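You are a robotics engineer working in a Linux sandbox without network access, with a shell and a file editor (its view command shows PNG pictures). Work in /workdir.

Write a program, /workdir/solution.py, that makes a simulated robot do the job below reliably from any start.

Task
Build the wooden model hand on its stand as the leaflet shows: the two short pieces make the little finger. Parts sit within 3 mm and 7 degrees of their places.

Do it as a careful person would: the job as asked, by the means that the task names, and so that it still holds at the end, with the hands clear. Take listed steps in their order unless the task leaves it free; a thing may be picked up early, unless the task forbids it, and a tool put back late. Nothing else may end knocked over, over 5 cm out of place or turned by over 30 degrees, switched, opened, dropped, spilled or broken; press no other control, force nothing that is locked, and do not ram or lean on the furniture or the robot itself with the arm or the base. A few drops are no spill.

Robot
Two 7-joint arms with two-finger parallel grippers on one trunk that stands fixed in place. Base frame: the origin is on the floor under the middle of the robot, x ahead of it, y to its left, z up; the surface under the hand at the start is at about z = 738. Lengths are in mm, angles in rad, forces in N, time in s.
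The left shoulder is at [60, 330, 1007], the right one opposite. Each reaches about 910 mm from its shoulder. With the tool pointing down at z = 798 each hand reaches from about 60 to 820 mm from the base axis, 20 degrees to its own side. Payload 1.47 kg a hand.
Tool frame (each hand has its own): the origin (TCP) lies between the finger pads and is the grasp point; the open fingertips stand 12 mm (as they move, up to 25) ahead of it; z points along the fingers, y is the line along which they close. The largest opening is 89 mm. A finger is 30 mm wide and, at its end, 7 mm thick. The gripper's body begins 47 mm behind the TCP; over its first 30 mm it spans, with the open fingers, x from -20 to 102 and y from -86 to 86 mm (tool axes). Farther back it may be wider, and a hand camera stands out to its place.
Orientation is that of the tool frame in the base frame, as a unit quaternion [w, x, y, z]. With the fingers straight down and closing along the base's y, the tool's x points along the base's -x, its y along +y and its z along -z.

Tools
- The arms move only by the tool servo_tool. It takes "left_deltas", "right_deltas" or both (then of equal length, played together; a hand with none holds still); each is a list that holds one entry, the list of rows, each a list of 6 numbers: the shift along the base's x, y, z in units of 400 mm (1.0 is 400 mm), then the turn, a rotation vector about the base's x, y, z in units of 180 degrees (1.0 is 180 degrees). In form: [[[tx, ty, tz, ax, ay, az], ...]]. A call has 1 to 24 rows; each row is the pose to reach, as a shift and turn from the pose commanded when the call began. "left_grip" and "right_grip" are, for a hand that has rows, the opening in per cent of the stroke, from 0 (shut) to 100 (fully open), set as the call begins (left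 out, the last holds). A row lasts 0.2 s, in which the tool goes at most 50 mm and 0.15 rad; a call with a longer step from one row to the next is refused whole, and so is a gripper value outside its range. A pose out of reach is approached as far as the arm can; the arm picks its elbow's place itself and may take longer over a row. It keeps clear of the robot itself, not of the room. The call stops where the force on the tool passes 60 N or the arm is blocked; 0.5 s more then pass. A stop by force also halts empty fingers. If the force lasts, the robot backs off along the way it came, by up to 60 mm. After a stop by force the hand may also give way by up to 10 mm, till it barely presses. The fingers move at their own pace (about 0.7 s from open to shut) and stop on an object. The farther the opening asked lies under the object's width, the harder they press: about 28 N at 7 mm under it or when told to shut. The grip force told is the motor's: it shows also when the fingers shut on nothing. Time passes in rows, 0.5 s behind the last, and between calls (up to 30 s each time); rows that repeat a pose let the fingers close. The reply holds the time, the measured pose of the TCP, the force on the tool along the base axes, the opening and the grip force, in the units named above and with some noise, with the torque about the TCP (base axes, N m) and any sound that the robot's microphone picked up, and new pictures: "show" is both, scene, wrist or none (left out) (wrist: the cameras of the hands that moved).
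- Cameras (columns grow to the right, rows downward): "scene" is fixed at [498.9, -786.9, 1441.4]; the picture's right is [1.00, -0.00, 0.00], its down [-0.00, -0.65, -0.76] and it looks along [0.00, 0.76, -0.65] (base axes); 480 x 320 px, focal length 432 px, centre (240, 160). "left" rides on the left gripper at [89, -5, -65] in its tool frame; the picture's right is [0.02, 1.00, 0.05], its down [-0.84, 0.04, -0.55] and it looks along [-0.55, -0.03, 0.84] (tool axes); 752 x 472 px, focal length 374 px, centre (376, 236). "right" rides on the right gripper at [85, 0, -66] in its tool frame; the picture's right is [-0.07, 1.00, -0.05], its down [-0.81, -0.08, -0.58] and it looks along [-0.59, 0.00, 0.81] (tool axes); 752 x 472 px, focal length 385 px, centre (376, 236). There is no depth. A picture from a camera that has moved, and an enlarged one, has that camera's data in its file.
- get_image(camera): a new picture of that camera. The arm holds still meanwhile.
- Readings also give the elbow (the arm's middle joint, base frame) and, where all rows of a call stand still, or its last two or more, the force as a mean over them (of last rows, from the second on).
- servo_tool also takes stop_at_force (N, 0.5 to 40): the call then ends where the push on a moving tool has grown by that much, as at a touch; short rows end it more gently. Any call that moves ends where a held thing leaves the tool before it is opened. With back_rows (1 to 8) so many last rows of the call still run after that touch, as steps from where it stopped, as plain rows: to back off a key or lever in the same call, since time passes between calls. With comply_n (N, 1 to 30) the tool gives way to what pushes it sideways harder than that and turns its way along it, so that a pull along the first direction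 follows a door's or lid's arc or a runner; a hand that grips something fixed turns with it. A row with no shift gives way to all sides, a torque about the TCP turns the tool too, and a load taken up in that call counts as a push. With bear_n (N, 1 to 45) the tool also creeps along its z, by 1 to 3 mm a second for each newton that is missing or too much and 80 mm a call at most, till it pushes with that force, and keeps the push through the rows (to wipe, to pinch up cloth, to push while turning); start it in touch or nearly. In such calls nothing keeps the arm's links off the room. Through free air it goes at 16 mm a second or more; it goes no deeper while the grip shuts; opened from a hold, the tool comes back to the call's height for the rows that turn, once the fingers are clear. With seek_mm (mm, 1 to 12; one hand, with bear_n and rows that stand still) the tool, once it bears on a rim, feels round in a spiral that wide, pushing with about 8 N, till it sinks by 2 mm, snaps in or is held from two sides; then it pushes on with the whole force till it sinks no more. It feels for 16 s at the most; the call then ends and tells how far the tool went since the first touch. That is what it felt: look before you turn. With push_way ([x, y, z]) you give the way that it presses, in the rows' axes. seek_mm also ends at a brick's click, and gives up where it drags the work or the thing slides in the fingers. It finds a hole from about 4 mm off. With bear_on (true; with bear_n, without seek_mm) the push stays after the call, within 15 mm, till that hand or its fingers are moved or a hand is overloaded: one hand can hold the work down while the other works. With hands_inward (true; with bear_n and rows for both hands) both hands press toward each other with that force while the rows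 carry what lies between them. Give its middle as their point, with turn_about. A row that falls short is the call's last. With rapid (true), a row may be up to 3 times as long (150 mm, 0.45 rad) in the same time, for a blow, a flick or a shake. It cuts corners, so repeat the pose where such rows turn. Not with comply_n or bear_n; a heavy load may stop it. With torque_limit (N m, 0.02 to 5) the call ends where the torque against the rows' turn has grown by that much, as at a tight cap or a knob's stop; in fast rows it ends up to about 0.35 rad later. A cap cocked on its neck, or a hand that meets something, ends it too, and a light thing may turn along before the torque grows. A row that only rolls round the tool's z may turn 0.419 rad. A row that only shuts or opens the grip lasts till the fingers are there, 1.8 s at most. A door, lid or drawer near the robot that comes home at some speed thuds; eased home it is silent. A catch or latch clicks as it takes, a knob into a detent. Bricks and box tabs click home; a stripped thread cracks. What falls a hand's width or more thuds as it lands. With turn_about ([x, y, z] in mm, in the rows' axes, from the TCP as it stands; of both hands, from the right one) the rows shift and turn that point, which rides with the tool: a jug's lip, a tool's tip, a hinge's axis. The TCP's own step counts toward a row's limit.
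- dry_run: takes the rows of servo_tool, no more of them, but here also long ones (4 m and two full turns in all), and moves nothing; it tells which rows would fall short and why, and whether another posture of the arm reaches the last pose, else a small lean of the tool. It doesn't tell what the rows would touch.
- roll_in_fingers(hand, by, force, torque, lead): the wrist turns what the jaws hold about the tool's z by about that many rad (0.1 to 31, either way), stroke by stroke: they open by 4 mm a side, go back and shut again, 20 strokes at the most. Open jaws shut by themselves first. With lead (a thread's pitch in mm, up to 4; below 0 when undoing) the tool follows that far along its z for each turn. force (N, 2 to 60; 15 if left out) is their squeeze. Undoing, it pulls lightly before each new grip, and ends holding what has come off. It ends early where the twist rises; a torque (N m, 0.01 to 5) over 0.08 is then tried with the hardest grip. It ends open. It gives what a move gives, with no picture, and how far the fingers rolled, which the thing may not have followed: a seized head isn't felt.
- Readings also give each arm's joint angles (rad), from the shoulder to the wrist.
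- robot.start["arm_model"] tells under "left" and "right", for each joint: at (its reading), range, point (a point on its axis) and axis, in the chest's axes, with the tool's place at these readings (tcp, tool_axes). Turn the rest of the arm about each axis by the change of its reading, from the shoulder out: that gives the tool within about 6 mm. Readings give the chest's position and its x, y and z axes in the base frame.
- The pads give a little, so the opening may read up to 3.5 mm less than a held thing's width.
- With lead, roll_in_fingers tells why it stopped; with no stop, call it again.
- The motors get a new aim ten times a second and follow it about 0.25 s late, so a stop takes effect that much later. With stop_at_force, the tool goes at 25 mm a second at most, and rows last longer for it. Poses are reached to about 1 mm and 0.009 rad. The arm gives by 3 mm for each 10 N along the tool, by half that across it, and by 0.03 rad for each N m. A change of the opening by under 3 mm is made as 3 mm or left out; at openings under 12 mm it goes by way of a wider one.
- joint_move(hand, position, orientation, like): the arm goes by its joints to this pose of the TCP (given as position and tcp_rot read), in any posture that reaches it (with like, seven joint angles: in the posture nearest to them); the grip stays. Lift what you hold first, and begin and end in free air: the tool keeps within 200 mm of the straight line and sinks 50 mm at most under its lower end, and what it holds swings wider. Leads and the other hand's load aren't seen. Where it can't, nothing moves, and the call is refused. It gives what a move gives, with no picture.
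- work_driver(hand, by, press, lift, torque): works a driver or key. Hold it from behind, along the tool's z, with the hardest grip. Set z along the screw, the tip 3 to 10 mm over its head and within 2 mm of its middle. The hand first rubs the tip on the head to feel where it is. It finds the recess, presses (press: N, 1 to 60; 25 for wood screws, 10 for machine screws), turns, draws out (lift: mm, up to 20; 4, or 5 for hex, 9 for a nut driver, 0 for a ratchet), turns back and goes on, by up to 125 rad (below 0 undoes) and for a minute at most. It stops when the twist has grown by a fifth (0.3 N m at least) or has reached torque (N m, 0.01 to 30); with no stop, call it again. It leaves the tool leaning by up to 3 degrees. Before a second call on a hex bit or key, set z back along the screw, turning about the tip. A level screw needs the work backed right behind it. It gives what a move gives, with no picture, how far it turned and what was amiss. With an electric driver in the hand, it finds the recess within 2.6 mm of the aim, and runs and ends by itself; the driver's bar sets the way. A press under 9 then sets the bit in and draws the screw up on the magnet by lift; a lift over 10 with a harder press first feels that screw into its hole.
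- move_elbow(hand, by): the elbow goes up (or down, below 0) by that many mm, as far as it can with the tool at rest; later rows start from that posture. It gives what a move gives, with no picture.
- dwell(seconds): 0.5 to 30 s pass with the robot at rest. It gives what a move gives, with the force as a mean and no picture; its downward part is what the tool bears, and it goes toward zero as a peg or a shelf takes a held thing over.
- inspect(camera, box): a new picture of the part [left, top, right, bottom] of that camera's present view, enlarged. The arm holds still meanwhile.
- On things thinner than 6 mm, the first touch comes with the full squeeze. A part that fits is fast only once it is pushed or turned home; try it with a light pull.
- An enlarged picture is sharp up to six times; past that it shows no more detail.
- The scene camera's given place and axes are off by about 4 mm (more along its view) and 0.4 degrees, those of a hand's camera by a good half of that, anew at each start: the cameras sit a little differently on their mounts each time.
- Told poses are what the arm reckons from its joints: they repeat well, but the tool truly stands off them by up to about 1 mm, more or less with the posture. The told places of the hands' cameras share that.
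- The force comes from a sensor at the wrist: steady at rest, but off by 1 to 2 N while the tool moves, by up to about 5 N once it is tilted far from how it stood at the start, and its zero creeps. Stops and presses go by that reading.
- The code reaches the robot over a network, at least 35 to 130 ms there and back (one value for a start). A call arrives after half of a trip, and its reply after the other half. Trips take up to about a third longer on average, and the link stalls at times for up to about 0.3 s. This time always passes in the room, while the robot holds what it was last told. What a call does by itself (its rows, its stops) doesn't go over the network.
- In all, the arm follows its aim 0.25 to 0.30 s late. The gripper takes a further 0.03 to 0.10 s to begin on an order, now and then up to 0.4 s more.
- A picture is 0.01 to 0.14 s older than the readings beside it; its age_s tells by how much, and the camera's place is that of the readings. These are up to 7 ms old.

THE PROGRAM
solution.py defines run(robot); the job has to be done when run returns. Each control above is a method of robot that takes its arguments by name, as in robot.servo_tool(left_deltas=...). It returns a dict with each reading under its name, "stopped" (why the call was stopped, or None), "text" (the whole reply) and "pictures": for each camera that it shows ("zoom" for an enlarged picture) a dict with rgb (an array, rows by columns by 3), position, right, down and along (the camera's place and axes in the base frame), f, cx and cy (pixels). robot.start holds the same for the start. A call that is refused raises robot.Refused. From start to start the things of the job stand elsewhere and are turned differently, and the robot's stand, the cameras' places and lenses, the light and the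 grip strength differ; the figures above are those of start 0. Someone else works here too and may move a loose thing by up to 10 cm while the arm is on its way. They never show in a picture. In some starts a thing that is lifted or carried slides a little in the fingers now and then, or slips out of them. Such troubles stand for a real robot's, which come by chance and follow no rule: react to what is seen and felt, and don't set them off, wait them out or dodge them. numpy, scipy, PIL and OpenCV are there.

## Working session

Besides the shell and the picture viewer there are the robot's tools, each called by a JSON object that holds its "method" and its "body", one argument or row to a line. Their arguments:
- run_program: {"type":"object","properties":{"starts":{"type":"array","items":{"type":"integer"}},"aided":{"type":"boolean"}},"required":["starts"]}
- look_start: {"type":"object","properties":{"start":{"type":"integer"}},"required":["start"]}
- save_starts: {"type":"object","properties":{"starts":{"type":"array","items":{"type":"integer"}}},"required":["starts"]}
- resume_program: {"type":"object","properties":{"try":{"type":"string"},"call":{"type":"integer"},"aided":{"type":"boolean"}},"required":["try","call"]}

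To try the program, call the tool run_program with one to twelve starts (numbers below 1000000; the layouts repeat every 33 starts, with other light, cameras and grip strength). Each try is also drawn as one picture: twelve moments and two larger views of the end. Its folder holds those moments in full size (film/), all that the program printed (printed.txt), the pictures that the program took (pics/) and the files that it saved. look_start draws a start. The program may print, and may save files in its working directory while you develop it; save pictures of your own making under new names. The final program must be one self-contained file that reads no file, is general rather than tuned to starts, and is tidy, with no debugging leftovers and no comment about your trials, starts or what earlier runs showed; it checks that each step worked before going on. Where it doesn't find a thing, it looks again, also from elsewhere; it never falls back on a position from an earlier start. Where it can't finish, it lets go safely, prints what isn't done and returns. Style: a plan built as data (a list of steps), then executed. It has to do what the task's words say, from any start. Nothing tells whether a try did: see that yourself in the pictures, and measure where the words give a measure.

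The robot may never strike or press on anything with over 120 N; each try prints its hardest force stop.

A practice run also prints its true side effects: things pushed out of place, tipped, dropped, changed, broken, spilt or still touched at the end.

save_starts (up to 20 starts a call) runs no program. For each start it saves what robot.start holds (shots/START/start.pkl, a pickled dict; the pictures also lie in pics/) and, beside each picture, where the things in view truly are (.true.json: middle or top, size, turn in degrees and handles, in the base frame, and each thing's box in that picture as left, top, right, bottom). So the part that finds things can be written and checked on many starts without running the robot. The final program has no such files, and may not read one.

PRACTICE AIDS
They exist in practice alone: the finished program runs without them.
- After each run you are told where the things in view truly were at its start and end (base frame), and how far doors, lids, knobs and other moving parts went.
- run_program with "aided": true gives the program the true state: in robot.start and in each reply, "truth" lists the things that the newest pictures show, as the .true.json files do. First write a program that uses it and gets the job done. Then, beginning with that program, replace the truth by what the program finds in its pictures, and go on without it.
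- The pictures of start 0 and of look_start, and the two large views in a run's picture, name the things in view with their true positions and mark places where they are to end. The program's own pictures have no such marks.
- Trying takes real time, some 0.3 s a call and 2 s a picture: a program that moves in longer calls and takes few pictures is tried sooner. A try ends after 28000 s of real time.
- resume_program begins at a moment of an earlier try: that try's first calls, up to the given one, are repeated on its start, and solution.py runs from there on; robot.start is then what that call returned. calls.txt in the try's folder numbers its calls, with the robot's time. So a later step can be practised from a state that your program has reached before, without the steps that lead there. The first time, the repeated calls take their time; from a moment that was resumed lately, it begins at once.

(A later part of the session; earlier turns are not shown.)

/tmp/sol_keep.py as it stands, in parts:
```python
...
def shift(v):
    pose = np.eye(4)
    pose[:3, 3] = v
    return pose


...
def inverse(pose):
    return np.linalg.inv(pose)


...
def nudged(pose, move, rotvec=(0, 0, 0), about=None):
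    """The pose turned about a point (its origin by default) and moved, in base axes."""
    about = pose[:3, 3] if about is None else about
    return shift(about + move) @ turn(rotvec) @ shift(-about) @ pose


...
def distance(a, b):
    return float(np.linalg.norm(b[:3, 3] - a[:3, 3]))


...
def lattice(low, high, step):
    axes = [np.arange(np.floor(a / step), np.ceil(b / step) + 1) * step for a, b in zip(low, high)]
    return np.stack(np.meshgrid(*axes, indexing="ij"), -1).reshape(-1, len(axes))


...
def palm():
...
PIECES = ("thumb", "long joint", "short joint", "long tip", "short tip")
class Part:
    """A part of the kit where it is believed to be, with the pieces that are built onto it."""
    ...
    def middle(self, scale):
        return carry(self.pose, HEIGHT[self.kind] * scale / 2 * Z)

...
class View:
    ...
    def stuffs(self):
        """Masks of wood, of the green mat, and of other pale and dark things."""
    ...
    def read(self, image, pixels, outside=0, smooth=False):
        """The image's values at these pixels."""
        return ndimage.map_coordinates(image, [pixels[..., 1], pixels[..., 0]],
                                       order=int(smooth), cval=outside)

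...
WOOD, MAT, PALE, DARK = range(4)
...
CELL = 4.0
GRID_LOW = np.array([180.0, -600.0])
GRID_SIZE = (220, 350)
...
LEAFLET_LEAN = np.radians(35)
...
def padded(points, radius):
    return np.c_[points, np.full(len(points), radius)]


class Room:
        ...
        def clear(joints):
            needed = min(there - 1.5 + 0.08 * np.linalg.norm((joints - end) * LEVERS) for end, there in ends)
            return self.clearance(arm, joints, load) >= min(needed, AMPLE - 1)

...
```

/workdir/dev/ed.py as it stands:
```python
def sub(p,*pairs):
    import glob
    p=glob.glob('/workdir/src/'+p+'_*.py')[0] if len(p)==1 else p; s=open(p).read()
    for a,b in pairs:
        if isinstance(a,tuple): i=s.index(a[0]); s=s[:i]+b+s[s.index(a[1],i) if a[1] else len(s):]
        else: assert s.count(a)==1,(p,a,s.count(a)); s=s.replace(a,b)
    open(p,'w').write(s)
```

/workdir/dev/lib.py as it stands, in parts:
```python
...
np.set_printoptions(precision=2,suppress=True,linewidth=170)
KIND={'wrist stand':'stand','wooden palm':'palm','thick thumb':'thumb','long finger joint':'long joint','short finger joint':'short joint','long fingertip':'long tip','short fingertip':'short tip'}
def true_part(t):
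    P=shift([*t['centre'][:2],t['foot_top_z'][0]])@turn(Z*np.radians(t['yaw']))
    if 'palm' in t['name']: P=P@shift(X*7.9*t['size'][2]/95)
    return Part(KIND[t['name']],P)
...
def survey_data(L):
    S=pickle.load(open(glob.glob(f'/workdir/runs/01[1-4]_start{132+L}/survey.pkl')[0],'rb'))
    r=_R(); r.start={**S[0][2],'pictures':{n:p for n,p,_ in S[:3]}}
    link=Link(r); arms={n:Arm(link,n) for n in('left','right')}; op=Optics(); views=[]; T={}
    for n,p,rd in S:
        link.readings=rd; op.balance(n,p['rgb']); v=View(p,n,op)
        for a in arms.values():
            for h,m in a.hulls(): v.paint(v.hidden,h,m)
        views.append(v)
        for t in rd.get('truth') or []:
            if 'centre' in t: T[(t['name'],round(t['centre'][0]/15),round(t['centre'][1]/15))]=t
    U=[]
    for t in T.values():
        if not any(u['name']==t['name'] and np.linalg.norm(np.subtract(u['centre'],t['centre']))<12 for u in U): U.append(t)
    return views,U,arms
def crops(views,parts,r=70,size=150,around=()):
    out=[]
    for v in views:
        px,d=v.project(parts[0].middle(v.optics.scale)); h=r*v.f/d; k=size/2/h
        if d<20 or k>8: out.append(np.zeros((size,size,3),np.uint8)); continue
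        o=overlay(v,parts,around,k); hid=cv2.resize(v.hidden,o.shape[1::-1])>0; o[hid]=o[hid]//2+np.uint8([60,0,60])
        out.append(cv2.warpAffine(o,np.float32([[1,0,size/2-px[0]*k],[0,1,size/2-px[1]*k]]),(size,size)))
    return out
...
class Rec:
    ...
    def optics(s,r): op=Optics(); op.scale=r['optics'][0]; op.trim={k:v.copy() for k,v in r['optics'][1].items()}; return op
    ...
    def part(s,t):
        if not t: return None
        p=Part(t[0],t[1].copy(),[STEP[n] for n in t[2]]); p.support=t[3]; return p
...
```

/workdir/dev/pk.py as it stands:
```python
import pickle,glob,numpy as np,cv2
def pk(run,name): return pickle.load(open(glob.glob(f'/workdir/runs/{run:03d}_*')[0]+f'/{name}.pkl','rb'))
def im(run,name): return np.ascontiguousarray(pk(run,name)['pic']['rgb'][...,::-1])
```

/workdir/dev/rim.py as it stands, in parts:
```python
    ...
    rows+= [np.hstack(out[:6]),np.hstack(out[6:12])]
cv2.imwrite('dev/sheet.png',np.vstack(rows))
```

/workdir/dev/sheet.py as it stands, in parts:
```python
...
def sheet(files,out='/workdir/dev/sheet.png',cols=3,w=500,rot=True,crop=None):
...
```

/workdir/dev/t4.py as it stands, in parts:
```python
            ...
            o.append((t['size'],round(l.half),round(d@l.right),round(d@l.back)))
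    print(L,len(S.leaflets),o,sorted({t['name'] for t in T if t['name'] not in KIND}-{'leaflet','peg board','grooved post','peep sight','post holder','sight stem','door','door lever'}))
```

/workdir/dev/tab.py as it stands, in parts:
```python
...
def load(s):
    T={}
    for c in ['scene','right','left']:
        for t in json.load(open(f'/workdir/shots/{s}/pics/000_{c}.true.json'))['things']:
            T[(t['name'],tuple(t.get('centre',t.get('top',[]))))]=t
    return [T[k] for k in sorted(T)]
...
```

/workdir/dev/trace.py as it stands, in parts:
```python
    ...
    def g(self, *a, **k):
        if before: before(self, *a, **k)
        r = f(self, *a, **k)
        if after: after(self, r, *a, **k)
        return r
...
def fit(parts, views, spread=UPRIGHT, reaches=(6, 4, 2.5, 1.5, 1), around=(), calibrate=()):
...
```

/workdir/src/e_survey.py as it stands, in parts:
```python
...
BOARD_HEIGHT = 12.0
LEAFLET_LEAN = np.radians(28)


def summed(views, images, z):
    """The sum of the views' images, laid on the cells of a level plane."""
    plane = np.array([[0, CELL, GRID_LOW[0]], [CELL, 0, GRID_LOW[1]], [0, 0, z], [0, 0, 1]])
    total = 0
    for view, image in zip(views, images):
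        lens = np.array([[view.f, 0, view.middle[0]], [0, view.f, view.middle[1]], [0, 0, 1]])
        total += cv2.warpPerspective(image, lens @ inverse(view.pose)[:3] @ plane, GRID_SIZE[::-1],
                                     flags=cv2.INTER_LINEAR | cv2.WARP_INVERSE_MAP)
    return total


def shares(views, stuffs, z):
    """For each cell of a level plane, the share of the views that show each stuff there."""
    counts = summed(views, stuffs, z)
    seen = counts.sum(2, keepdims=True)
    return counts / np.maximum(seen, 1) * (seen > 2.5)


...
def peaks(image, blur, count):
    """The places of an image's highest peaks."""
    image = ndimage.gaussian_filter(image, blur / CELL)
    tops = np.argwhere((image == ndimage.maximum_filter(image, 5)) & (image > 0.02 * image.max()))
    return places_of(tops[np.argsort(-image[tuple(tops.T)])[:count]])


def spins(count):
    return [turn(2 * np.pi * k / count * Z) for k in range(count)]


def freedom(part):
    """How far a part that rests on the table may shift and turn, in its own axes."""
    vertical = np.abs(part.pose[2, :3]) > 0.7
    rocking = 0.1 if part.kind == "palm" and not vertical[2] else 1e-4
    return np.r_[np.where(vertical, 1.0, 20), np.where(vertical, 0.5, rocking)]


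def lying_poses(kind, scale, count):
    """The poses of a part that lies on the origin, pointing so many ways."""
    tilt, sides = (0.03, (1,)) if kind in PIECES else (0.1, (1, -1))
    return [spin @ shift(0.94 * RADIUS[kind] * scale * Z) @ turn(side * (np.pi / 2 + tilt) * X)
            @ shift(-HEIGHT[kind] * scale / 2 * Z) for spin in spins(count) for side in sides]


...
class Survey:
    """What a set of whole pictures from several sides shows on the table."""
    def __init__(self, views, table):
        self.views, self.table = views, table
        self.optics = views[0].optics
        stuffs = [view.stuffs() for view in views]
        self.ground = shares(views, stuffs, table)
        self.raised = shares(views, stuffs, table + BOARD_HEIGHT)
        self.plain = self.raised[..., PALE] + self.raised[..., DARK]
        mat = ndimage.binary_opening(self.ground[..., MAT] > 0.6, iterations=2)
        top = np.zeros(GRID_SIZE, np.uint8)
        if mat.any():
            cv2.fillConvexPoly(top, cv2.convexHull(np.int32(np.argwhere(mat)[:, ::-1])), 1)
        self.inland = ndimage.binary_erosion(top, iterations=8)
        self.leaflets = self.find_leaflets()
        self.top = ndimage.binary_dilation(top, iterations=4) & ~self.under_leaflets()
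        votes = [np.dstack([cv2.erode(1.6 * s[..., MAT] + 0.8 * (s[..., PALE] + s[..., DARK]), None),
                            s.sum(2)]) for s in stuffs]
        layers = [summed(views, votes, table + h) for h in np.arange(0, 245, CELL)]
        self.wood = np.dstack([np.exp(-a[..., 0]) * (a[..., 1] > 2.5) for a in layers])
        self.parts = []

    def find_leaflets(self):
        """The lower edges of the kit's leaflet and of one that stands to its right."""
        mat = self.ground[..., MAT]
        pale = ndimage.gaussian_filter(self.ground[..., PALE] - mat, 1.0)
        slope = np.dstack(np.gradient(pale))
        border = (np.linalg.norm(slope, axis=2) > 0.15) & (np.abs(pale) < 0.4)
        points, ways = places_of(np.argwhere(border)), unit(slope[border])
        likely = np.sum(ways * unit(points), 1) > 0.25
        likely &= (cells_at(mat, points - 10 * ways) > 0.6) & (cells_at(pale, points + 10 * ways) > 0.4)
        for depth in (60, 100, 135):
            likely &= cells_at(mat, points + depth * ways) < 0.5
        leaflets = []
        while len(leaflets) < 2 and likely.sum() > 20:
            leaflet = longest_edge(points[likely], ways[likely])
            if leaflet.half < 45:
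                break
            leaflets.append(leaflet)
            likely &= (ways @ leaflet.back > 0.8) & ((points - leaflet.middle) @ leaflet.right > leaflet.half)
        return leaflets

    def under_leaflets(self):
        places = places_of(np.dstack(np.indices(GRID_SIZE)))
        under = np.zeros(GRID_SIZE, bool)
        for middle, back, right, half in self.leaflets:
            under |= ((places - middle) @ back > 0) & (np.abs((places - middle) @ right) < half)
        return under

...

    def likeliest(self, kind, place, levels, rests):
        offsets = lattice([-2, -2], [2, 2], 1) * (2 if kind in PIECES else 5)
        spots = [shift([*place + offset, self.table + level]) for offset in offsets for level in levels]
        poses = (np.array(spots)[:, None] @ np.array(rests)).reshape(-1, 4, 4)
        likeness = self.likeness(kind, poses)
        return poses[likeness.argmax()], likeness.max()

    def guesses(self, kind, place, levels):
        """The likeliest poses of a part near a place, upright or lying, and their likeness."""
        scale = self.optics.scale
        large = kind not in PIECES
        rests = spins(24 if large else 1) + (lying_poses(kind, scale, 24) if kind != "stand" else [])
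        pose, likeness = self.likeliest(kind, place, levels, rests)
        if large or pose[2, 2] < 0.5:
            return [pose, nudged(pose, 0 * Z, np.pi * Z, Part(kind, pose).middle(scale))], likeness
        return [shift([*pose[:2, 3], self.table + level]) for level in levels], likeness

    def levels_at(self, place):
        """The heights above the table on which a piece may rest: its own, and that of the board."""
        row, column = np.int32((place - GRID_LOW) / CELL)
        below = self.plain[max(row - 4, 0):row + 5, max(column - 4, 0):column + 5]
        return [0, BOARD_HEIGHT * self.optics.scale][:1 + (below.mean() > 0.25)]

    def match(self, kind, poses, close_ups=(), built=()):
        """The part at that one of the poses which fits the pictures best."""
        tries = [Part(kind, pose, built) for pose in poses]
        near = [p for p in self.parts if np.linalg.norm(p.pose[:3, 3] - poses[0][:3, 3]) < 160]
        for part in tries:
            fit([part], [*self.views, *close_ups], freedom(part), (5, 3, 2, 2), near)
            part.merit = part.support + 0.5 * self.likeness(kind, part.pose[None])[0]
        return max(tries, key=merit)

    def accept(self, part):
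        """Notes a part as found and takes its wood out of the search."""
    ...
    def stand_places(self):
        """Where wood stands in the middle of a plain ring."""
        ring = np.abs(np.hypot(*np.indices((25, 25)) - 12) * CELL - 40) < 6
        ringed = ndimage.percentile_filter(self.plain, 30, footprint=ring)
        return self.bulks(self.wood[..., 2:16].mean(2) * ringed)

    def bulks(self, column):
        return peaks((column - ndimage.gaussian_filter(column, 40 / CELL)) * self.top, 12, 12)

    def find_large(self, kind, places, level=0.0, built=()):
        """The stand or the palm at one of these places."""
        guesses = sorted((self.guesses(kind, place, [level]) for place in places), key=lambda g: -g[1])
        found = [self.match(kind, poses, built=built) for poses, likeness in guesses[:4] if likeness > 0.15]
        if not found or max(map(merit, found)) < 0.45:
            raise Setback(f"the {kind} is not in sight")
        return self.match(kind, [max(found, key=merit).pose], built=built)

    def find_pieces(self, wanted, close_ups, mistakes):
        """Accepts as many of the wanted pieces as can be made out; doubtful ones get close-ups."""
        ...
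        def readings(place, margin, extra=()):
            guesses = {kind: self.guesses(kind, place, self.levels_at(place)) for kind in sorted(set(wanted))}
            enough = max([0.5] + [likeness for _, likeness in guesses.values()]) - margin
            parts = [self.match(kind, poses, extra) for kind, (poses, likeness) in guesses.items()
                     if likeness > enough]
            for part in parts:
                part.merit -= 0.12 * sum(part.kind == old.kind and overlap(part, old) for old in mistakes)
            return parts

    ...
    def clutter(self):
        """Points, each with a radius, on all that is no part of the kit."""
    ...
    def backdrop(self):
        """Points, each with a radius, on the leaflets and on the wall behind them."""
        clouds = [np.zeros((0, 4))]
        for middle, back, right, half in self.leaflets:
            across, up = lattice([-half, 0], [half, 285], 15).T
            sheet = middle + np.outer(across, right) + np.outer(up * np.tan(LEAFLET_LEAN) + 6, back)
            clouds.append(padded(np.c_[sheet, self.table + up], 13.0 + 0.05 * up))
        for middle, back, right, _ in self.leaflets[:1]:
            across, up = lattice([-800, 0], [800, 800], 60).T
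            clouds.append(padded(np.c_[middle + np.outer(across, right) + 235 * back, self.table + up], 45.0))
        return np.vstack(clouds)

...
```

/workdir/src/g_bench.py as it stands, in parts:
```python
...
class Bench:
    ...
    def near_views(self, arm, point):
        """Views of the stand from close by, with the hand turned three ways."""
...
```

```bash
cd /workdir && cp -r src src_v2 && python3 - <<'E'
import sys; sys.path.insert(0,'dev')
from ed import sub
sub('e',
(('def summed(','def shares('),'''def homography(view, z):
    """The mapping from the cells of a level plane to the view's pixels."""
    plane = np.array([[0, CELL, GRID_LOW[0]], [CELL, 0, GRID_LOW[1]], [0, 0, z], [0, 0, 1]])
    lens = np.array([[view.f, 0, view.middle[0]], [0, view.f, view.middle[1]], [0, 0, 1]])
    return lens @ inverse(view.pose)[:3] @ plane


def summed(views, images, z):
    """The sum of the views' images, laid on the cells of a level plane."""
    flags = cv2.INTER_LINEAR | cv2.WARP_INVERSE_MAP
    return sum(cv2.warpPerspective(image, homography(view, z), GRID_SIZE[::-1], flags=flags)
               for view, image in zip(views, images))


'''),
(('        mat = ndimage.binary_opening(self.ground[..., MAT] > 0.6','    def find_leaflets'),'''        mat = ndimage.binary_opening(self.ground[..., MAT] > 0.4, iterations=2)
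        top = np.zeros(GRID_SIZE, np.uint8)
        if mat.any():
            cv2.fillConvexPoly(top, cv2.convexHull(np.int32(np.argwhere(mat)[:, ::-1])), 1)
        self.inland = ndimage.binary_erosion(top, iterations=8)
        self.leaflets = self.find_leaflets()
        self.top = ndimage.binary_dilation(top, iterations=7) & ~self.under_leaflets()
        self.wood = self.carve(stuffs, np.float32(ndimage.binary_erosion(top)))
        self.parts = []

    def carve(self, stuffs, mat):
        """How likely each cell above the table is to hold wood: no view may show anything else there.

        The table's rim and the floor are wooden too, so near them it should also show in front of the mat.
        """
        votes = []
        for view, stuff in zip(self.views, stuffs):
            other = cv2.erode(1.6 * stuff[..., MAT] + 0.8 * (stuff[..., PALE] + stuff[..., DARK]), None)
            behind = cv2.warpPerspective(mat, homography(view, self.table), view.hidden.shape[::-1])
            votes.append(np.dstack([other, stuff[..., WOOD] * behind, stuff.sum(2)]))
        layers = (cv2.split(summed(self.views, votes, self.table + height)) for height in np.arange(0, 245, CELL))
        return np.dstack([np.exp(-against) * np.minimum(0.3 + 0.5 * proof + self.inland, 1) * (seen > 2.5)
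                          for against, proof, seen in layers])

'''),
(('    def likeliest(','    def levels_at('),'''    def guesses(self, kind, place, levels):
        """For a part near a place, upright and lying: its likeness and the poses worth fitting."""
        scale, large = self.optics.scale, kind not in PIECES
        for rests in (spins(24 if large else 1), lying_poses(kind, scale, 24))[:1 + (kind != "stand")]:
            offsets = lattice([-2, -2], [2, 2], 1) * (5 if len(rests) > 1 else 2.5)
            spots = [shift([*place + offset, self.table + level]) for offset in offsets for level in levels]
            poses = (np.array(spots)[:, None] @ np.array(rests)).reshape(-1, 4, 4)
            likeness = self.likeness(kind, poses)
            pose = poses[likeness.argmax()]
            if len(rests) > 1:
                yield likeness.max(), [pose, nudged(pose, 0 * Z, np.pi * Z, Part(kind, pose).middle(scale))]
            else:
                yield likeness.max(), [shift([*pose[:2, 3], self.table + level]) for level in levels]

'''),
('freedom(part), (5, 3, 2, 2), near)','freedom(part), (7, 5, 3, 2, 2), near)'),
(('        guesses = sorted((self.guesses(kind, place, [level])','        if not found or'),'''        guesses = sorted((guess for place in places for guess in self.guesses(kind, place, [level])), key=lambda g: -g[0])
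        found = [self.match(kind, poses, built=built) for likeness, poses in guesses[:5] if likeness > 0.15]
'''),
(('            guesses = {kind: self.guesses(','            for part in parts:'),'''            guesses = [(kind, *guess) for kind in sorted(set(wanted)) for guess in self.guesses(kind, place, self.levels_at(place))]
            enough = max([0.5] + [likeness for _, likeness, _ in guesses]) - margin
            parts = [self.match(kind, poses, extra) for kind, likeness, poses in guesses if likeness > enough]
'''),
(('            across, up = lattice([-half, 0], [half, 285], 15).T','        for middle, back, right, _ in'),'''            up = np.arange(0, 286, 15.0)
            front = up * np.tan(LEAFLET_LEAN) + 6
            faces = [(across, front) for across in np.linspace(10 - half, half - 10, int(half / 7))]
            faces += [(end * (half - 10), depth) for end in (-1, 1) for depth in np.linspace(front, LEAFLET_DEPTH, 8)[1:]]
            clouds += [padded(np.c_[middle + across * right + np.outer(depth, back), self.table + up], 13.0 + 0.05 * up)
                       for across, depth in faces]
'''),
('LEAFLET_LEAN = np.radians(28)\n','LEAFLET_LEAN = np.radians(28)\nLEAFLET_DEPTH = 195.0\n'),
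)
E
cat > dev/t5.py <<'E'
# t5.py CASE... : scores the survey; CASE = layout number (old survey) or run:tour
import os; os.environ['OMP_NUM_THREADS']=os.environ['OPENBLAS_NUM_THREADS']='1'
exec(open('/workdir/dev/lib.py').read()); cv2.setNumThreads(1)
W=['thumb','short joint','short tip']+['long joint','long tip']*3
def case(c):
    if ':' in c:
        run,k=c.split(':'); R=Rec(run); t=[r for r in R.recs if r['who']=='tour'][int(k)]; st=[r for r in R.recs if r['who']=='state' and r['n']>t['n']][0]
        op=R.optics(st); T=survey_data(int(run.split('start')[1])%33)[1]
        large=[R.part(p) for p in [st['stand'],st['hand'],*st['loose']] if p and p[0] not in PIECES]
        return [R.view(n,op) for n in t['views']],st['table'],T,large
    views,T,arms=survey_data(int(c)); hv=[v for v in views if v.camera!='scene']; op=hv[0].optics
    op.scale=[t for t in T if 'palm' in t['name']][0]['size'][0]/102.3
    large=[true_part(t) for t in T if KIND.get(t['name']) in ('palm','stand')]
    fit(large,hv,[2,2,.1,1e-4,1e-4,.5],(7,5,4,3,2,2),calibrate=('left','right'))
    return hv,large[0].pose[2,3],T,large
if __name__=='__main__':
  for c in sys.argv[1:]:
    views,z,T,large=case(c); op=views[0].optics; t0=time.time(); S=Survey(views,z); tries=[]; m=S.match
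    S.match=lambda *a,**k:tries.append(m(*a,**k)) or tries[-1]
    built=sum((p.built for p in large),[]); w=list(W); [w.remove(s.kind) for s in built]; lg=''
    for p in sorted(large,key=lambda p:p.kind!='stand'):
        if not built:
            try: q=S.find_large(p.kind,S.stand_places() if p.kind=='stand' else S.bulks(S.wood[...,2:16].mean(2))); lg+=' %s %.2f/%.0f'%(p.kind[0],q.merit,distance(p.pose,q.pose))
            except Setback: lg+=' NO '+p.kind
        S.accept(p)
    tries.clear(); F=S.find_pieces(w,lambda *a:[],[])
    tp=[t for t in T if KIND.get(t['name']) in PIECES]; dist=lambda p,t:np.linalg.norm(p.middle(op.scale)[:2]-t['centre'][:2])
    ok=lambda p:any(dist(p,t)<6 and KIND[t['name']]==p.kind for t in tp)
    ph=max([q for q in tries if min(dist(q,t) for t in tp)>14],key=merit,default=None)
    mg=min([p.merit-max([0]+[q.merit for q in tries if q.kind!=p.kind and distance(p.pose,q.pose)<14]) for p in F if ok(p)],default=0)
    miss=[(t['name'],t['centre'][:2],max([(round(float(q.merit),2),q.kind,bool(q.upright)) for q in tries if dist(q,t)<14],default=0)) for t in tp if not any(dist(p,t)<6 and ok(p) for p in F)]
    print(c,f'{sum(map(ok,F))}/{len(w)}',lg,'low',[f'{p.merit:.2f}/{p.support:.2f}' for p in F if ok(p) and p.merit<1.15],'margin %.2f'%mg,ph and 'phantom %.2f/%.2f %s'%(ph.merit,ph.support,ph.pose[:2,3].round()),'t%d'%(time.time()-t0),*[f'WRONG {p.kind} {p.pose[:3,3].round()}' for p in F if not ok(p)],*([x for x in miss if x[2] or not built] if sum(map(ok,F))<len(w) else []),flush=True)
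E
(python3 dev/t5.py 017_start1:{0,1,2,3,4} 016_start1:0 1 18 20 21 24 > /tmp/a.txt 2>&1 &  python3 dev/t5.py 017_start3:{0,1,2,3,4,5} 016_start3:0 3 9 12 > /tmp/b.txt 2>&1; wait); cat /tmp/a.txt /tmp/b.txt
```

```text
017_start1:0 9/9  s 1.31/1 p 1.28/0 low ['1.02/0.70', '0.96/0.73'] margin 0.14 phantom 0.95/0.61 [1005. -387.] t21
017_start1:1 4/6  low ['1.07/0.75'] margin 0.14 phantom 1.28/0.79 [392.  -8.] t18 WRONG short joint [392.  -8. 734.] ('short fingertip', [487.0, 204.0], (0.71, 'short tip', True))
017_start1:2 1/1  low ['0.93/0.69'] margin 0.93 phantom 0.76/0.44 [ 903. -308.] t5
017_start1:3 1/1  low ['0.94/0.72'] margin 0.94 phantom 0.84/0.53 [ 903. -484.] t5
017_start1:4 0/1  low [] margin 0.00 phantom 1.06/0.67 [ 726. -527.] t6 WRONG short tip [ 726. -527.  743.] ('short fingertip', [487.0, 204.0], (0.86, 'short tip', True))
016_start1:0 9/9  s 1.31/1 p 1.28/0 low ['1.00/0.70', '0.95/0.70'] margin 0.09 phantom 0.97/0.63 [1005. -387.] t24
1 9/9  s 1.28/0 p 1.21/0 low ['1.01/0.78', '0.95/0.74'] margin 0.20 phantom 0.93/0.57 [ 838. -568.] t23
18 9/9  s 1.29/0 p 1.24/0 low [] margin 0.19 phantom 1.09/0.70 [ 686. -311.] t19
20 8/9  s 1.30/0 p 1.31/0 low [] margin 0.20 phantom 1.01/0.69 [1010.    5.] t20 ('long finger joint', [280.0, 208.0], (0.85, 'long joint', True))
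21 9/9  s 1.30/0 p 1.36/0 low ['1.07/0.79', '1.07/0.77', '1.05/0.75', '1.04/0.74'] margin 0.13 phantom 0.87/0.59 [ 968. -242.] t21
24 9/9  s 1.31/0 p 1.27/0 low ['1.09/0.78'] margin 0.18 phantom 0.90/0.58 [1045. -165.] t20
017_start3:0 8/9  s 1.37/1 p 1.27/0 low [] margin 0.21 phantom 0.78/0.49 [1004. -444.] t19 ('long fingertip', [635.0, 336.0], (0.65, 'long joint', False))
017_start3:1 1/2  low [] margin 1.27 phantom 0.97/0.67 [ 958. -407.] t7 ('long fingertip', [635.0, 336.0], (0.45, 'short tip', True))
017_start3:2 1/2  low [] margin 1.30 phantom 0.90/0.60 [ 958. -399.] t5 ('long fingertip', [635.0, 336.0], (0.65, 'short tip', False))
017_start3:3 1/2  low [] margin 1.26 phantom 0.93/0.64 [ 957. -408.] t7 WRONG long tip [ 957. -408.  745.] ('long fingertip', [635.0, 336.0], (0.79, 'long tip', False))
017_start3:4 1/2  low [] margin 1.30 phantom 0.89/0.59 [1000. -445.] t7 ('long fingertip', [635.0, 336.0], (0.6, 'short tip', False))
017_start3:5 2/2  low ['0.88/0.73'] margin 0.12 phantom 0.75/0.44 [ 972. -165.] t6
016_start3:0 8/9  s 1.36/1 p 1.26/0 low [] margin 0.18 phantom 0.79/0.49 [ 957. -410.] t18 ('long fingertip', [635.0, 336.0], (0.58, 'short joint', True))
3 8/9  s 1.28/0 NO palm low [] margin 0.19 phantom 0.81/0.51 [ 883. -455.] t20 ('long fingertip', [635.0, 336.0], (0.65, 'short joint', True))
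9 9/9  s 1.25/0 p 1.30/0 low [] margin 0.26 phantom 0.84/0.49 [802. 324.] t15
12 9/9  s 1.24/0 p 1.29/0 low [] margin 0.09 phantom 0.86/0.51 [ 434. -540.] t18
```

```bash
cd /workdir && cat > dev/stations.py <<'E'
exec(open('/workdir/dev/lib.py').read())
A={}
for L in range(33):
    S=pickle.load(open(glob.glob(f'/workdir/runs/01[1-4]_start{132+L}/survey.pkl')[0],'rb')); U=[]
    for n,p,rd in S:
        for t in rd.get('truth') or []:
            if 'centre' in t and not any(u['name']==t['name'] and np.linalg.norm(np.subtract(u['centre'],t['centre']))<12 for u in U): U.append(t)
    A[L]=U
    lf=[t for t in U if t['name']=='leaflet'][0]; a=np.radians(lf['yaw']); r=np.array([np.cos(a),np.sin(a)]); r*=-np.sign(r[1])
    st=lambda t:round((np.array(t['centre'][:2])-lf['centre'][:2])@r+lf['size'][0]/2)
    P=[t for t in U if KIND.get(t['name']) in PIECES]; sd=[t for t in U if t['name']=='wrist stand'][0]; pa=[t for t in U if t['name']=='wooden palm'][0]
    N=[t for t in U if t['name'] not in KIND and t['name'] not in('leaflet','peg board','door','door lever')]
    print(L,'pieces',min(map(st,P)),max(map(st,P)),'stand',st(sd),'palm',st(pa),'others',sorted((st(t),t['name'][:7]) for t in N)[:2])
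pickle.dump(A,open('/workdir/dev/worlds/all.pkl','wb'))
E
python3 dev/stations.py
```

```text
0 pieces -71 182 stand 260 palm 372 others [(506, 'sight s'), (508, 'grooved')]
1 pieces -38 383 stand 253 palm 477 others [(32, 'light s'), (560, 'grooved')]
2 pieces -33 495 stand 192 palm 392 others [(551, 'sight s'), (560, 'grooved')]
3 pieces -45 247 stand 257 palm 459 others [(81, 'light s'), (545, 'sight s')]
4 pieces -8 361 stand 198 palm 498 others [(589, 'grooved'), (591, 'grooved')]
5 pieces -136 231 stand 195 palm 147 others [(481, 'peep si'), (485, 'grooved')]
6 pieces -57 337 stand 158 palm 369 others [(495, 'peep si'), (517, 'sight s')]
7 pieces -17 434 stand 173 palm 378 others [(498, 'sight s'), (525, 'grooved')]
8 pieces 33 399 stand 315 palm 524 others [(598, 'sight s'), (612, 'peep si')]
9 pieces -5 488 stand 277 palm 410 others [(99, 'light s'), (560, 'grooved')]
10 pieces 1 326 stand 192 palm 299 others [(521, 'grooved'), (537, 'grooved')]
11 pieces -47 336 stand 184 palm 456 others [(538, 'grooved'), (553, 'grooved')]
12 pieces -72 276 stand 245 palm 150 others [(498, 'grooved'), (520, 'grooved')]
13 pieces -71 318 stand 262 palm 421 others [(46, 'light s'), (518, 'peep si')]
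14 pieces 6 464 stand 215 palm 330 others [(57, 'light s'), (559, 'grooved')]
15 pieces -53 283 stand 214 palm 424 others [(81, 'light s'), (560, 'grooved')]
16 pieces -7 309 stand 293 palm 485 others [(572, 'grooved'), (610, 'grooved')]
17 pieces 22 426 stand 228 palm 465 others [(523, 'grooved'), (572, 'grooved')]
18 pieces -171 191 stand 177 palm 340 others [(383, 'grooved'), (432, 'grooved')]
19 pieces -68 227 stand 297 palm 440 others [(513, 'grooved'), (526, 'grooved')]
20 pieces -139 238 stand 160 palm 299 others [(-62, 'light s'), (436, 'grooved')]
21 pieces -29 335 stand 296 palm 250 others [(109, 'light s'), (544, 'sight s')]
22 pieces 39 365 stand 223 palm 359 others [(19, 'light s'), (496, 'sight s')]
23 pieces 14 343 stand 481 palm 434 others [(595, 'sight s'), (607, 'grooved')]
24 pieces -88 329 stand 160 palm 358 others [(47, 'light s'), (493, 'sight s')]
25 pieces -86 298 stand 161 palm 259 others [(507, 'sight s'), (520, 'grooved')]
26 pieces -46 302 stand 231 palm 363 others [(571, 'sight s'), (589, 'grooved')]
27 pieces -83 310 stand 174 palm 387 others [(51, 'light s'), (501, 'sight s')]
28 pieces -85 361 stand 206 palm 427 others [(479, 'grooved'), (496, 'grooved')]
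29 pieces -189 325 stand 85 palm 328 others [(419, 'grooved'), (426, 'grooved')]
30 pieces -73 305 stand 253 palm 379 others [(123, 'light s'), (522, 'grooved')]
31 pieces -103 260 stand -45 palm 396 others [(476, 'grooved'), (512, 'grooved')]
32 pieces -13 381 stand 252 palm 440 others [(519, 'grooved'), (559, 'grooved')]
```

```bash
cd /workdir && python3 - <<'E'
import sys; sys.path.insert(0,'dev')
from ed import sub
sub('e',
(('    def guesses(','    def levels_at('),'''    def guess(self, kind, place, levels, rests):
        """The likeliest of some ways in which a part may rest near a place."""
        upright_piece = len(rests) == 1
        offsets = lattice([-2, -2], [2, 2], 1) * (2.5 if upright_piece else 6)
        spots = [shift([*place + offset, self.table + level]) for offset in offsets for level in levels]
        poses = (np.array(spots)[:, None] @ np.array(rests)).reshape(-1, 4, 4)
        likeness = self.likeness(kind, poses)
        pose = poses[likeness.argmax()]
        if upright_piece:
            return Guess(likeness.max(), kind, [shift([*pose[:2, 3], self.table + level]) for level in levels])
        reverse = nudged(pose, 0 * Z, np.pi * Z, Part(kind, pose).middle(self.optics.scale))
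        return Guess(likeness.max(), kind, [pose, reverse])

    def guesses(self, kinds, place, levels, share):
        """What may stand or lie near a place: all with at least this share of the best likeness."""
        guesses = []
        for kind in sorted(set(kinds)):
            lying = np.array_split(lying_poses(kind, self.optics.scale, 24), 8)[:4 * (kind != "stand")]
            guesses += [self.guess(kind, place, levels, rests) for rests in (spins(1 if kind in PIECES else 24), *lying)]
        enough = max(0.15, share * max(guess.likeness for guess in guesses))
        return [guess for guess in guesses if guess.likeness >= enough]

'''),
('''Leaflet = namedtuple("Leaflet", "middle back right half")
''','''Leaflet = namedtuple("Leaflet", "middle back right half")
Guess = namedtuple("Guess", "likeness kind poses")
'''),
(('    def match(','    def accept('),'''    def match(self, kind, poses, views=None, built=()):
        """The part at that one of the poses which fits the pictures best."""
        tries = [Part(kind, pose, built) for pose in poses]
        near = [part for part in self.parts if distance(part.pose, poses[0]) < 160]
        for part in tries:
            fit([part], views or self.views, freedom(part), (8, 6, 4, 3, 2, 1.5) if views else (7, 5, 3, 2, 2), near)
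            part.merit = part.support + 0.5 * self.likeness(kind, part.pose[None])[0]
        return max(tries, key=merit)

'''),
(('        guesses = sorted((guess for place','        if not found or'),'''        guesses = [guess for place in places for guess in self.guesses([kind], place, [level], 0.85)]
        guesses.sort(key=lambda guess: -guess.likeness)
        found = [self.match(kind, guess.poses, built=built) for guess in guesses[:7]]
'''),
(('    def find_pieces(','    def clutter('),'''    def find_pieces(self, wanted, near_views, mistakes):
        """Accepts as many of the wanted pieces as can be made out; doubtful ones are seen from close by."""
        scale, wanted, found = self.optics.scale, list(wanted), []

        def overlap(a, b):
            return np.linalg.norm((a.middle(scale) - b.middle(scale))[:2]) < 13

        def readings(place, share, views=None):
            parts = [self.match(kind, poses, views) for _, kind, poses in self.guesses(wanted, place, self.levels_at(place), share)]
            for part in parts:
                part.merit -= 0.12 * sum(part.kind == old.kind and overlap(part, old) for old in mistakes)
            return parts

        def take(parts):
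            for part in sorted(parts, key=merit, reverse=True):
                if part.kind in wanted and not any(overlap(part, other) for other in found):
                    self.accept(part)
                    wanted.remove(part.kind)
                    found.append(part)

        column = self.wood[..., 2:12].mean(2) + self.wood[..., 2:4].mean(2) / 2
        places = peaks((column - ndimage.grey_opening(column, 9)) * self.top, 4, 40 * bool(wanted))
        tries = sorted((part for place in places for part in readings(place, 0.72)), key=merit, reverse=True)
        take(part for part in tries if part.merit > 1.15)
        visited, seen, limit = [], [], len(wanted) + 3
        for part in tries:
            if wanted and len(visited) < limit and not any(overlap(part, other) for other in found + visited):
                visited.append(part)
                views = near_views(part.middle(scale))
                seen += [self.match(part.kind, [part.pose], views), *readings(part.middle(scale)[:2], 0.4, views)]
                take(part for part in seen if part.support > 0.7)
        take(part for part in seen if part.support > 0.55)
        return found

'''),
)
E
sed -i 's/ph=max(\[q for q in tries/rank=[sum(1 for q in tries if q.merit>p.merit and min(dist(q,t) for t in tp)>14) for p in F]; ph=max([q for q in tries/' dev/t5.py
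(python3 dev/t5.py 017_start1:{0,1,2,3,4} 016_start1:0 1 18 20 21 24 > /tmp/a.txt 2>&1 &  python3 dev/t5.py 017_start3:{0,1,2,3,4,5} 016_start3:0 3 9 12 > /tmp/b.txt 2>&1; wait); cat /tmp/a.txt /tmp/b.txt
```

```text
017_start1:0 9/9  s 1.31/1 p 1.28/0 low ['1.02/0.70', '0.97/0.73'] margin 0.14 phantom 0.95/0.61 [1005. -387.] t48
017_start1:1 4/6  low ['1.08/0.76'] margin 0.15 phantom 1.28/0.79 [392.  -8.] t52 WRONG short joint [392.  -8. 734.] WRONG short tip [1004. -385.  744.] ('short fingertip', [487.0, 204.0], (0.71, 'short tip', True))
017_start1:2 1/1  low ['0.94/0.70'] margin 0.94 phantom 0.77/0.46 [ 903. -308.] t14
017_start1:3 1/1  low ['0.94/0.73'] margin 0.94 phantom 0.91/0.59 [ 903. -484.] t16
017_start1:4 0/1  low [] margin 0.00 phantom 1.06/0.67 [ 726. -527.] t16 WRONG short tip [ 726. -527.  742.] ('short fingertip', [487.0, 204.0], (0.86, 'short tip', True))
016_start1:0 9/9  s 1.31/1 p 1.28/0 low ['0.96/0.70', '1.00/0.70'] margin 0.09 phantom 0.97/0.63 [1005. -387.] t52
1 9/9  s 1.28/0 p 1.21/0 low ['1.00/0.78', '0.95/0.75'] margin 0.20 phantom 0.92/0.56 [ 837. -568.] t57
18 9/9  s 1.29/0 p 1.24/0 low [] margin 0.19 phantom 1.09/0.71 [ 693. -306.] t55
20 8/9  s 1.30/0 p 1.31/0 low [] margin 0.20 phantom 1.02/0.69 [1010.    6.] t52 ('long finger joint', [280.0, 208.0], (0.85, 'long joint', True))
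21 9/9  s 1.30/0 p 1.36/0 low ['1.07/0.79', '1.07/0.77', '1.07/0.77', '1.04/0.74'] margin 0.13 phantom 0.89/0.60 [ 979. -248.] t52
24 9/9  s 1.31/0 p 1.27/0 low ['1.08/0.77'] margin 0.17 phantom 0.91/0.53 [ 963. -220.] t45
017_start3:0 8/9  s 1.37/1 p 1.27/0 low [] margin 0.21 phantom 0.99/0.72 [ 957. -407.] t45 WRONG long tip [ 957. -407.  745.] ('long fingertip', [635.0, 336.0], (0.57, 'short joint', True))
017_start3:1 1/2  low [] margin 1.27 phantom 0.97/0.68 [ 992. -376.] t18 WRONG long tip [ 992. -376.  746.] ('long fingertip', [635.0, 336.0], (0.45, 'short tip', True))
017_start3:2 2/2  low ['1.01/0.76'] margin 0.20 phantom 0.90/0.57 [ 958. -399.] t14
017_start3:3 1/2  low [] margin 0.52 phantom 0.94/0.64 [ 957. -407.] t25 WRONG long tip [ 957. -407.  745.] ('long fingertip', [635.0, 336.0], (0.47, 'short tip', True))
017_start3:4 2/2  low ['0.93/0.71'] margin 0.20 phantom 0.96/0.68 [ 957. -407.] t16
017_start3:5 1/2  low [] margin 1.31 phantom 0.99/0.71 [ 957. -407.] t17 WRONG long tip [ 957. -408.  746.] ('long fingertip', [635.0, 336.0], (0.67, 'short tip', False))
016_start3:0 8/9  s 1.36/1 p 1.26/0 low [] margin 0.18 phantom 0.97/0.68 [ 957. -407.] t44 WRONG long tip [ 958. -408.  745.] ('long fingertip', [635.0, 336.0], (0.58, 'short joint', True))
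3 8/9  s 1.28/0 NO palm low [] margin 0.19 phantom 0.99/0.65 [ 879. -452.] t56 ('long fingertip', [635.0, 336.0], (0.76, 'short joint', False))
9 9/9  s 1.25/0 p 1.30/0 low [] margin 0.26 phantom 0.84/0.49 [802. 323.] t46
12 9/9  s 1.24/0 p 1.29/0 low [] margin 0.09 phantom 0.90/0.55 [ 436. -540.] t55
```

```bash
cd /workdir && cat > dev/vol.py <<'E'
import sys; sys.path.insert(0,'dev')
from t5 import *
rows=[]
for c,p in (('017_start3:0',(639,335)),('017_start3:1',(639,335)),('017_start3:3',(639,335)),('3',(635,336)),('3',(816,-187)),('20',(280,208))):
    views,z,T,large=case(c); S=Survey(views,z); i,j=np.int32((p-GRID_LOW)/CELL+.5); r=18
    cut=lambda a:cv2.copyMakeBorder(cv2.resize(np.uint8(np.clip(a[i-r:i+r+1,j-r:j+r+1]*255.,0,255))[::-1,::-1],None,fx=3,fy=3,interpolation=0),1,1,1,1,0,value=128)
    column = S.wood[..., 2:12].mean(2) + S.wood[..., 2:4].mean(2) / 2
    rows.append(np.hstack([cut(a) for a in (S.top,S.ground[...,MAT],*[S.wood[...,k] for k in (1,2,3,5,8)],3*(column - ndimage.grey_opening(column, 9)))]))
    P=peaks((column - ndimage.grey_opening(column, 9)) * S.top, 4, 80); d=np.linalg.norm(P-p,axis=1); print(c,d.argmin(),d.min(),len(P))
cv2.imwrite('dev/sheet.png',np.vstack(rows))
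E
python3 dev/vol.py
```

```text
017_start3:0 15 7.615773105863909 59
017_start3:1 14 7.615773105863909 42
017_start3:3 15 7.615773105863909 50
3 17 13.0 59
3 51 16.76305461424021 59
20 24 5.656854249492381 80
```

View /workdir/dev/sheet.png

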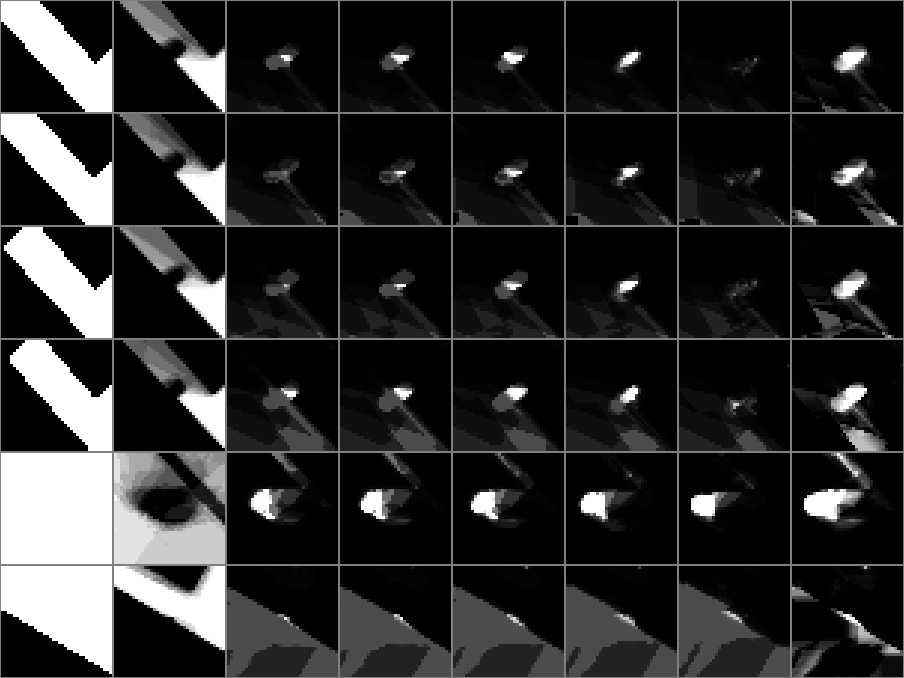

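```bash
cd /workdir && python3 - <<'E'
import sys; sys.path.insert(0,'dev')
from ed import sub
sub('e',
(('    def guesses(','    def levels_at('),'''    def guesses(self, kinds, place, levels):
        """What may stand or lie near a place."""
        for kind in sorted(set(kinds)):
            lying = np.array_split(lying_poses(kind, self.optics.scale, 24), 8)[:4 * (kind != "stand")]
            for rests in (spins(1 if kind in PIECES else 24), *lying):
                yield self.guess(kind, place, levels, rests)

'''),
(('        guesses = [guess for place in places','        if not found or'),'''        guesses = sorted((guess for place in places for guess in self.guesses([kind], place, [level])),
                         key=lambda guess: -guess.likeness - 0.15 * guess.poses[0][2, 2])
        found = [self.match(kind, guess.poses, built=built) for guess in guesses[:7] if guess.likeness > 0.1]
'''),
(('        def readings(place, share','            for part in parts:'),'''        def readings(place, share, least, views=None):
            guesses = list(self.guesses(wanted, place, self.levels_at(place)))
            enough = max([least] + [share * guess.likeness for guess in guesses])
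            parts = [self.match(kind, poses, views) for likeness, kind, poses in guesses if likeness > enough]
'''),
(('        places = peaks((column','        visited, seen, limit'),'''        places = peaks((column - ndimage.grey_opening(column, 9)) * self.top, 4, 36)
        take(part for place in places for part in readings(place, 0.8, 0.5) if part.merit > 1.15)
        places = [place for place in places if all(np.linalg.norm(part.middle(scale)[:2] - place) > 13 for part in found)]
        tries = sorted((part for place in places for part in readings(place, 0.5, 0.05)), key=merit, reverse=True)
'''),
('[:2], 0.4, views)','[:2], 0.4, 0.05, views)'),
)
E
(python3 dev/t5.py 017_start1:{0,1,4} 18 20 21 3 > /tmp/a.txt 2>&1 &  python3 dev/t5.py 017_start3:{0,1,2,3,4,5} 016_start3:0 9 12 > /tmp/b.txt 2>&1; wait); cat /tmp/a.txt /tmp/b.txt
```

```text
017_start1:0 9/9  s 1.31/1 p 1.28/0 low ['1.02/0.70', '0.97/0.73'] margin 0.14 phantom 0.95/0.61 [1005. -387.] t51
017_start1:1 4/6  low ['1.08/0.76'] margin 0.15 phantom 1.28/0.79 [392.  -8.] t64 WRONG short joint [392.  -8. 734.] WRONG short tip [1004. -385.  744.] ('short fingertip', [487.0, 204.0], (0.71, 'short tip', True))
017_start1:4 0/1  low [] margin 0.00 phantom 1.06/0.67 [ 726. -527.] t26 WRONG short tip [ 726. -527.  742.] ('short fingertip', [487.0, 204.0], (0.86, 'short tip', True))
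18 9/9  s 1.29/0 p 1.24/0 low [] margin 0.19 phantom 1.09/0.71 [ 693. -306.] t29
20 9/9  s 1.30/0 p 1.31/0 low ['0.85/0.75'] margin 0.20 phantom 1.02/0.69 [1010.    6.] t39
21 9/9  s 1.30/0 p 1.36/0 low ['1.07/0.79', '1.07/0.77', '1.07/0.77', '1.04/0.74'] margin 0.13 phantom 0.89/0.60 [ 979. -248.] t70
3 9/9  s 1.28/0 NO palm low ['0.97/0.73'] margin 0.19 phantom 0.96/0.59 [ 877. -452.] t41
017_start3:0 9/9  s 1.37/1 p 1.27/0 low ['0.91/0.74'] margin 0.21 phantom 0.99/0.72 [ 957. -407.] t39
017_start3:1 1/2  low [] margin 1.27 phantom 0.97/0.68 [ 992. -376.] t27 WRONG long tip [ 992. -376.  746.] ('long fingertip', [635.0, 336.0], (0.52, 'long tip', False))
017_start3:2 2/2  low ['1.01/0.76'] margin 0.37 phantom 0.90/0.57 [ 958. -399.] t25
017_start3:3 1/2  low [] margin 1.26 phantom 0.94/0.64 [ 957. -407.] t33 WRONG long tip [ 957. -408.  745.] ('long fingertip', [635.0, 336.0], (0.81, 'long tip', False))
017_start3:4 2/2  low ['0.93/0.71'] margin 0.93 phantom 0.96/0.68 [ 957. -407.] t23
017_start3:5 2/2  low ['0.88/0.72'] margin 0.88 phantom 0.99/0.71 [ 957. -407.] t28
016_start3:0 9/9  s 1.36/1 p 1.26/0 low ['0.87/0.70'] margin 0.18 phantom 0.97/0.68 [ 957. -407.] t37
9 9/9  s 1.25/0 p 1.30/0 low [] margin 0.26 phantom 0.84/0.49 [802. 323.] t17
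12 9/9  s 1.24/0 p 1.29/0 low [] margin 0.09 phantom 0.90/0.55 [ 436. -540.] t29
```

```bash
cd /workdir && cat > dev/p3.py <<'E'
import sys; sys.path.insert(0,'dev')
from t5 import *
views,z,T,large=case('3'); S=Survey(views,z); palm=[p for p in large if p.kind=='palm'][0]; S.accept([p for p in large if p.kind=='stand'][0])
P=S.bulks(S.wood[...,2:16].mean(2)); print(palm.pose[:3,3],palm.support,S.likeness('palm',palm.pose[None]))
for pl in P: print(pl,[round(g.likeness,2).item() for g in S.guesses(['palm'],pl,[0])], round(S.match('palm',next(S.guesses(['palm'],pl,[0])).poses).merit,2))
a=crops(views,[palm],90,130); b=[]
for v in views:
    s=v.stuffs(); v.rgb=np.uint8(s@np.array([[255,140,0],[0,120,0],[255,255,255],[40,40,80]]))
b=crops(views,[palm],90,130)
cv2.imwrite('dev/sheet.png',np.vstack([np.hstack(a),np.hstack(b)]))
E
python3 dev/p3.py
```

```text
[ 816.13 -188.16  736.98] 0.6510983777519087 [0.15]
[ 820. -152.] [0.47999998927116394, 0.23999999463558197, 0.23000000417232513, 0.23000000417232513, 0.20999999344348907] 0.43
[ 960. -164.] [0.36000001430511475, 0.41999998688697815, 0.36000001430511475, 0.3700000047683716, 0.3700000047683716] 0.28
[ 956. -224.] [0.3700000047683716, 0.4000000059604645, 0.4000000059604645, 0.3400000035762787, 0.38999998569488525] 0.31
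[ 944. -284.] [0.38999998569488525, 0.3199999928474426, 0.27000001072883606, 0.2800000011920929, 0.28999999165534973] 0.32
[712.  12.] [0.30000001192092896, 0.12999999523162842, 0.12999999523162842, 0.11999999731779099, 0.12999999523162842] 0.18
[ 960. -392.] [0.3100000023841858, 0.3100000023841858, 0.3199999928474426, 0.30000001192092896, 0.33000001311302185] 0.21
[ 800. -332.] [0.25, 0.12999999523162842, 0.12999999523162842, 0.11999999731779099, 0.11999999731779099] 0.15
[572. 128.] [0.20000000298023224, 0.09000000357627869, 0.07000000029802322, 0.07999999821186066, 0.07000000029802322] 0.1
[ 872. -448.] [0.25, 0.17000000178813934, 0.20000000298023224, 0.18000000715255737, 0.20000000298023224] 0.33
[516.  44.] [0.23999999463558197, 0.15000000596046448, 0.15000000596046448, 0.1599999964237213, 0.10999999940395355] 0.16
[552.   8.] [0.2800000011920929, 0.1599999964237213, 0.20000000298023224, 0.15000000596046448, 0.1899999976158142] 0.17
[472. -36.] [0.20000000298023224, 0.07999999821186066, 0.15000000596046448, 0.1599999964237213, 0.12999999523162842] 0.15
```

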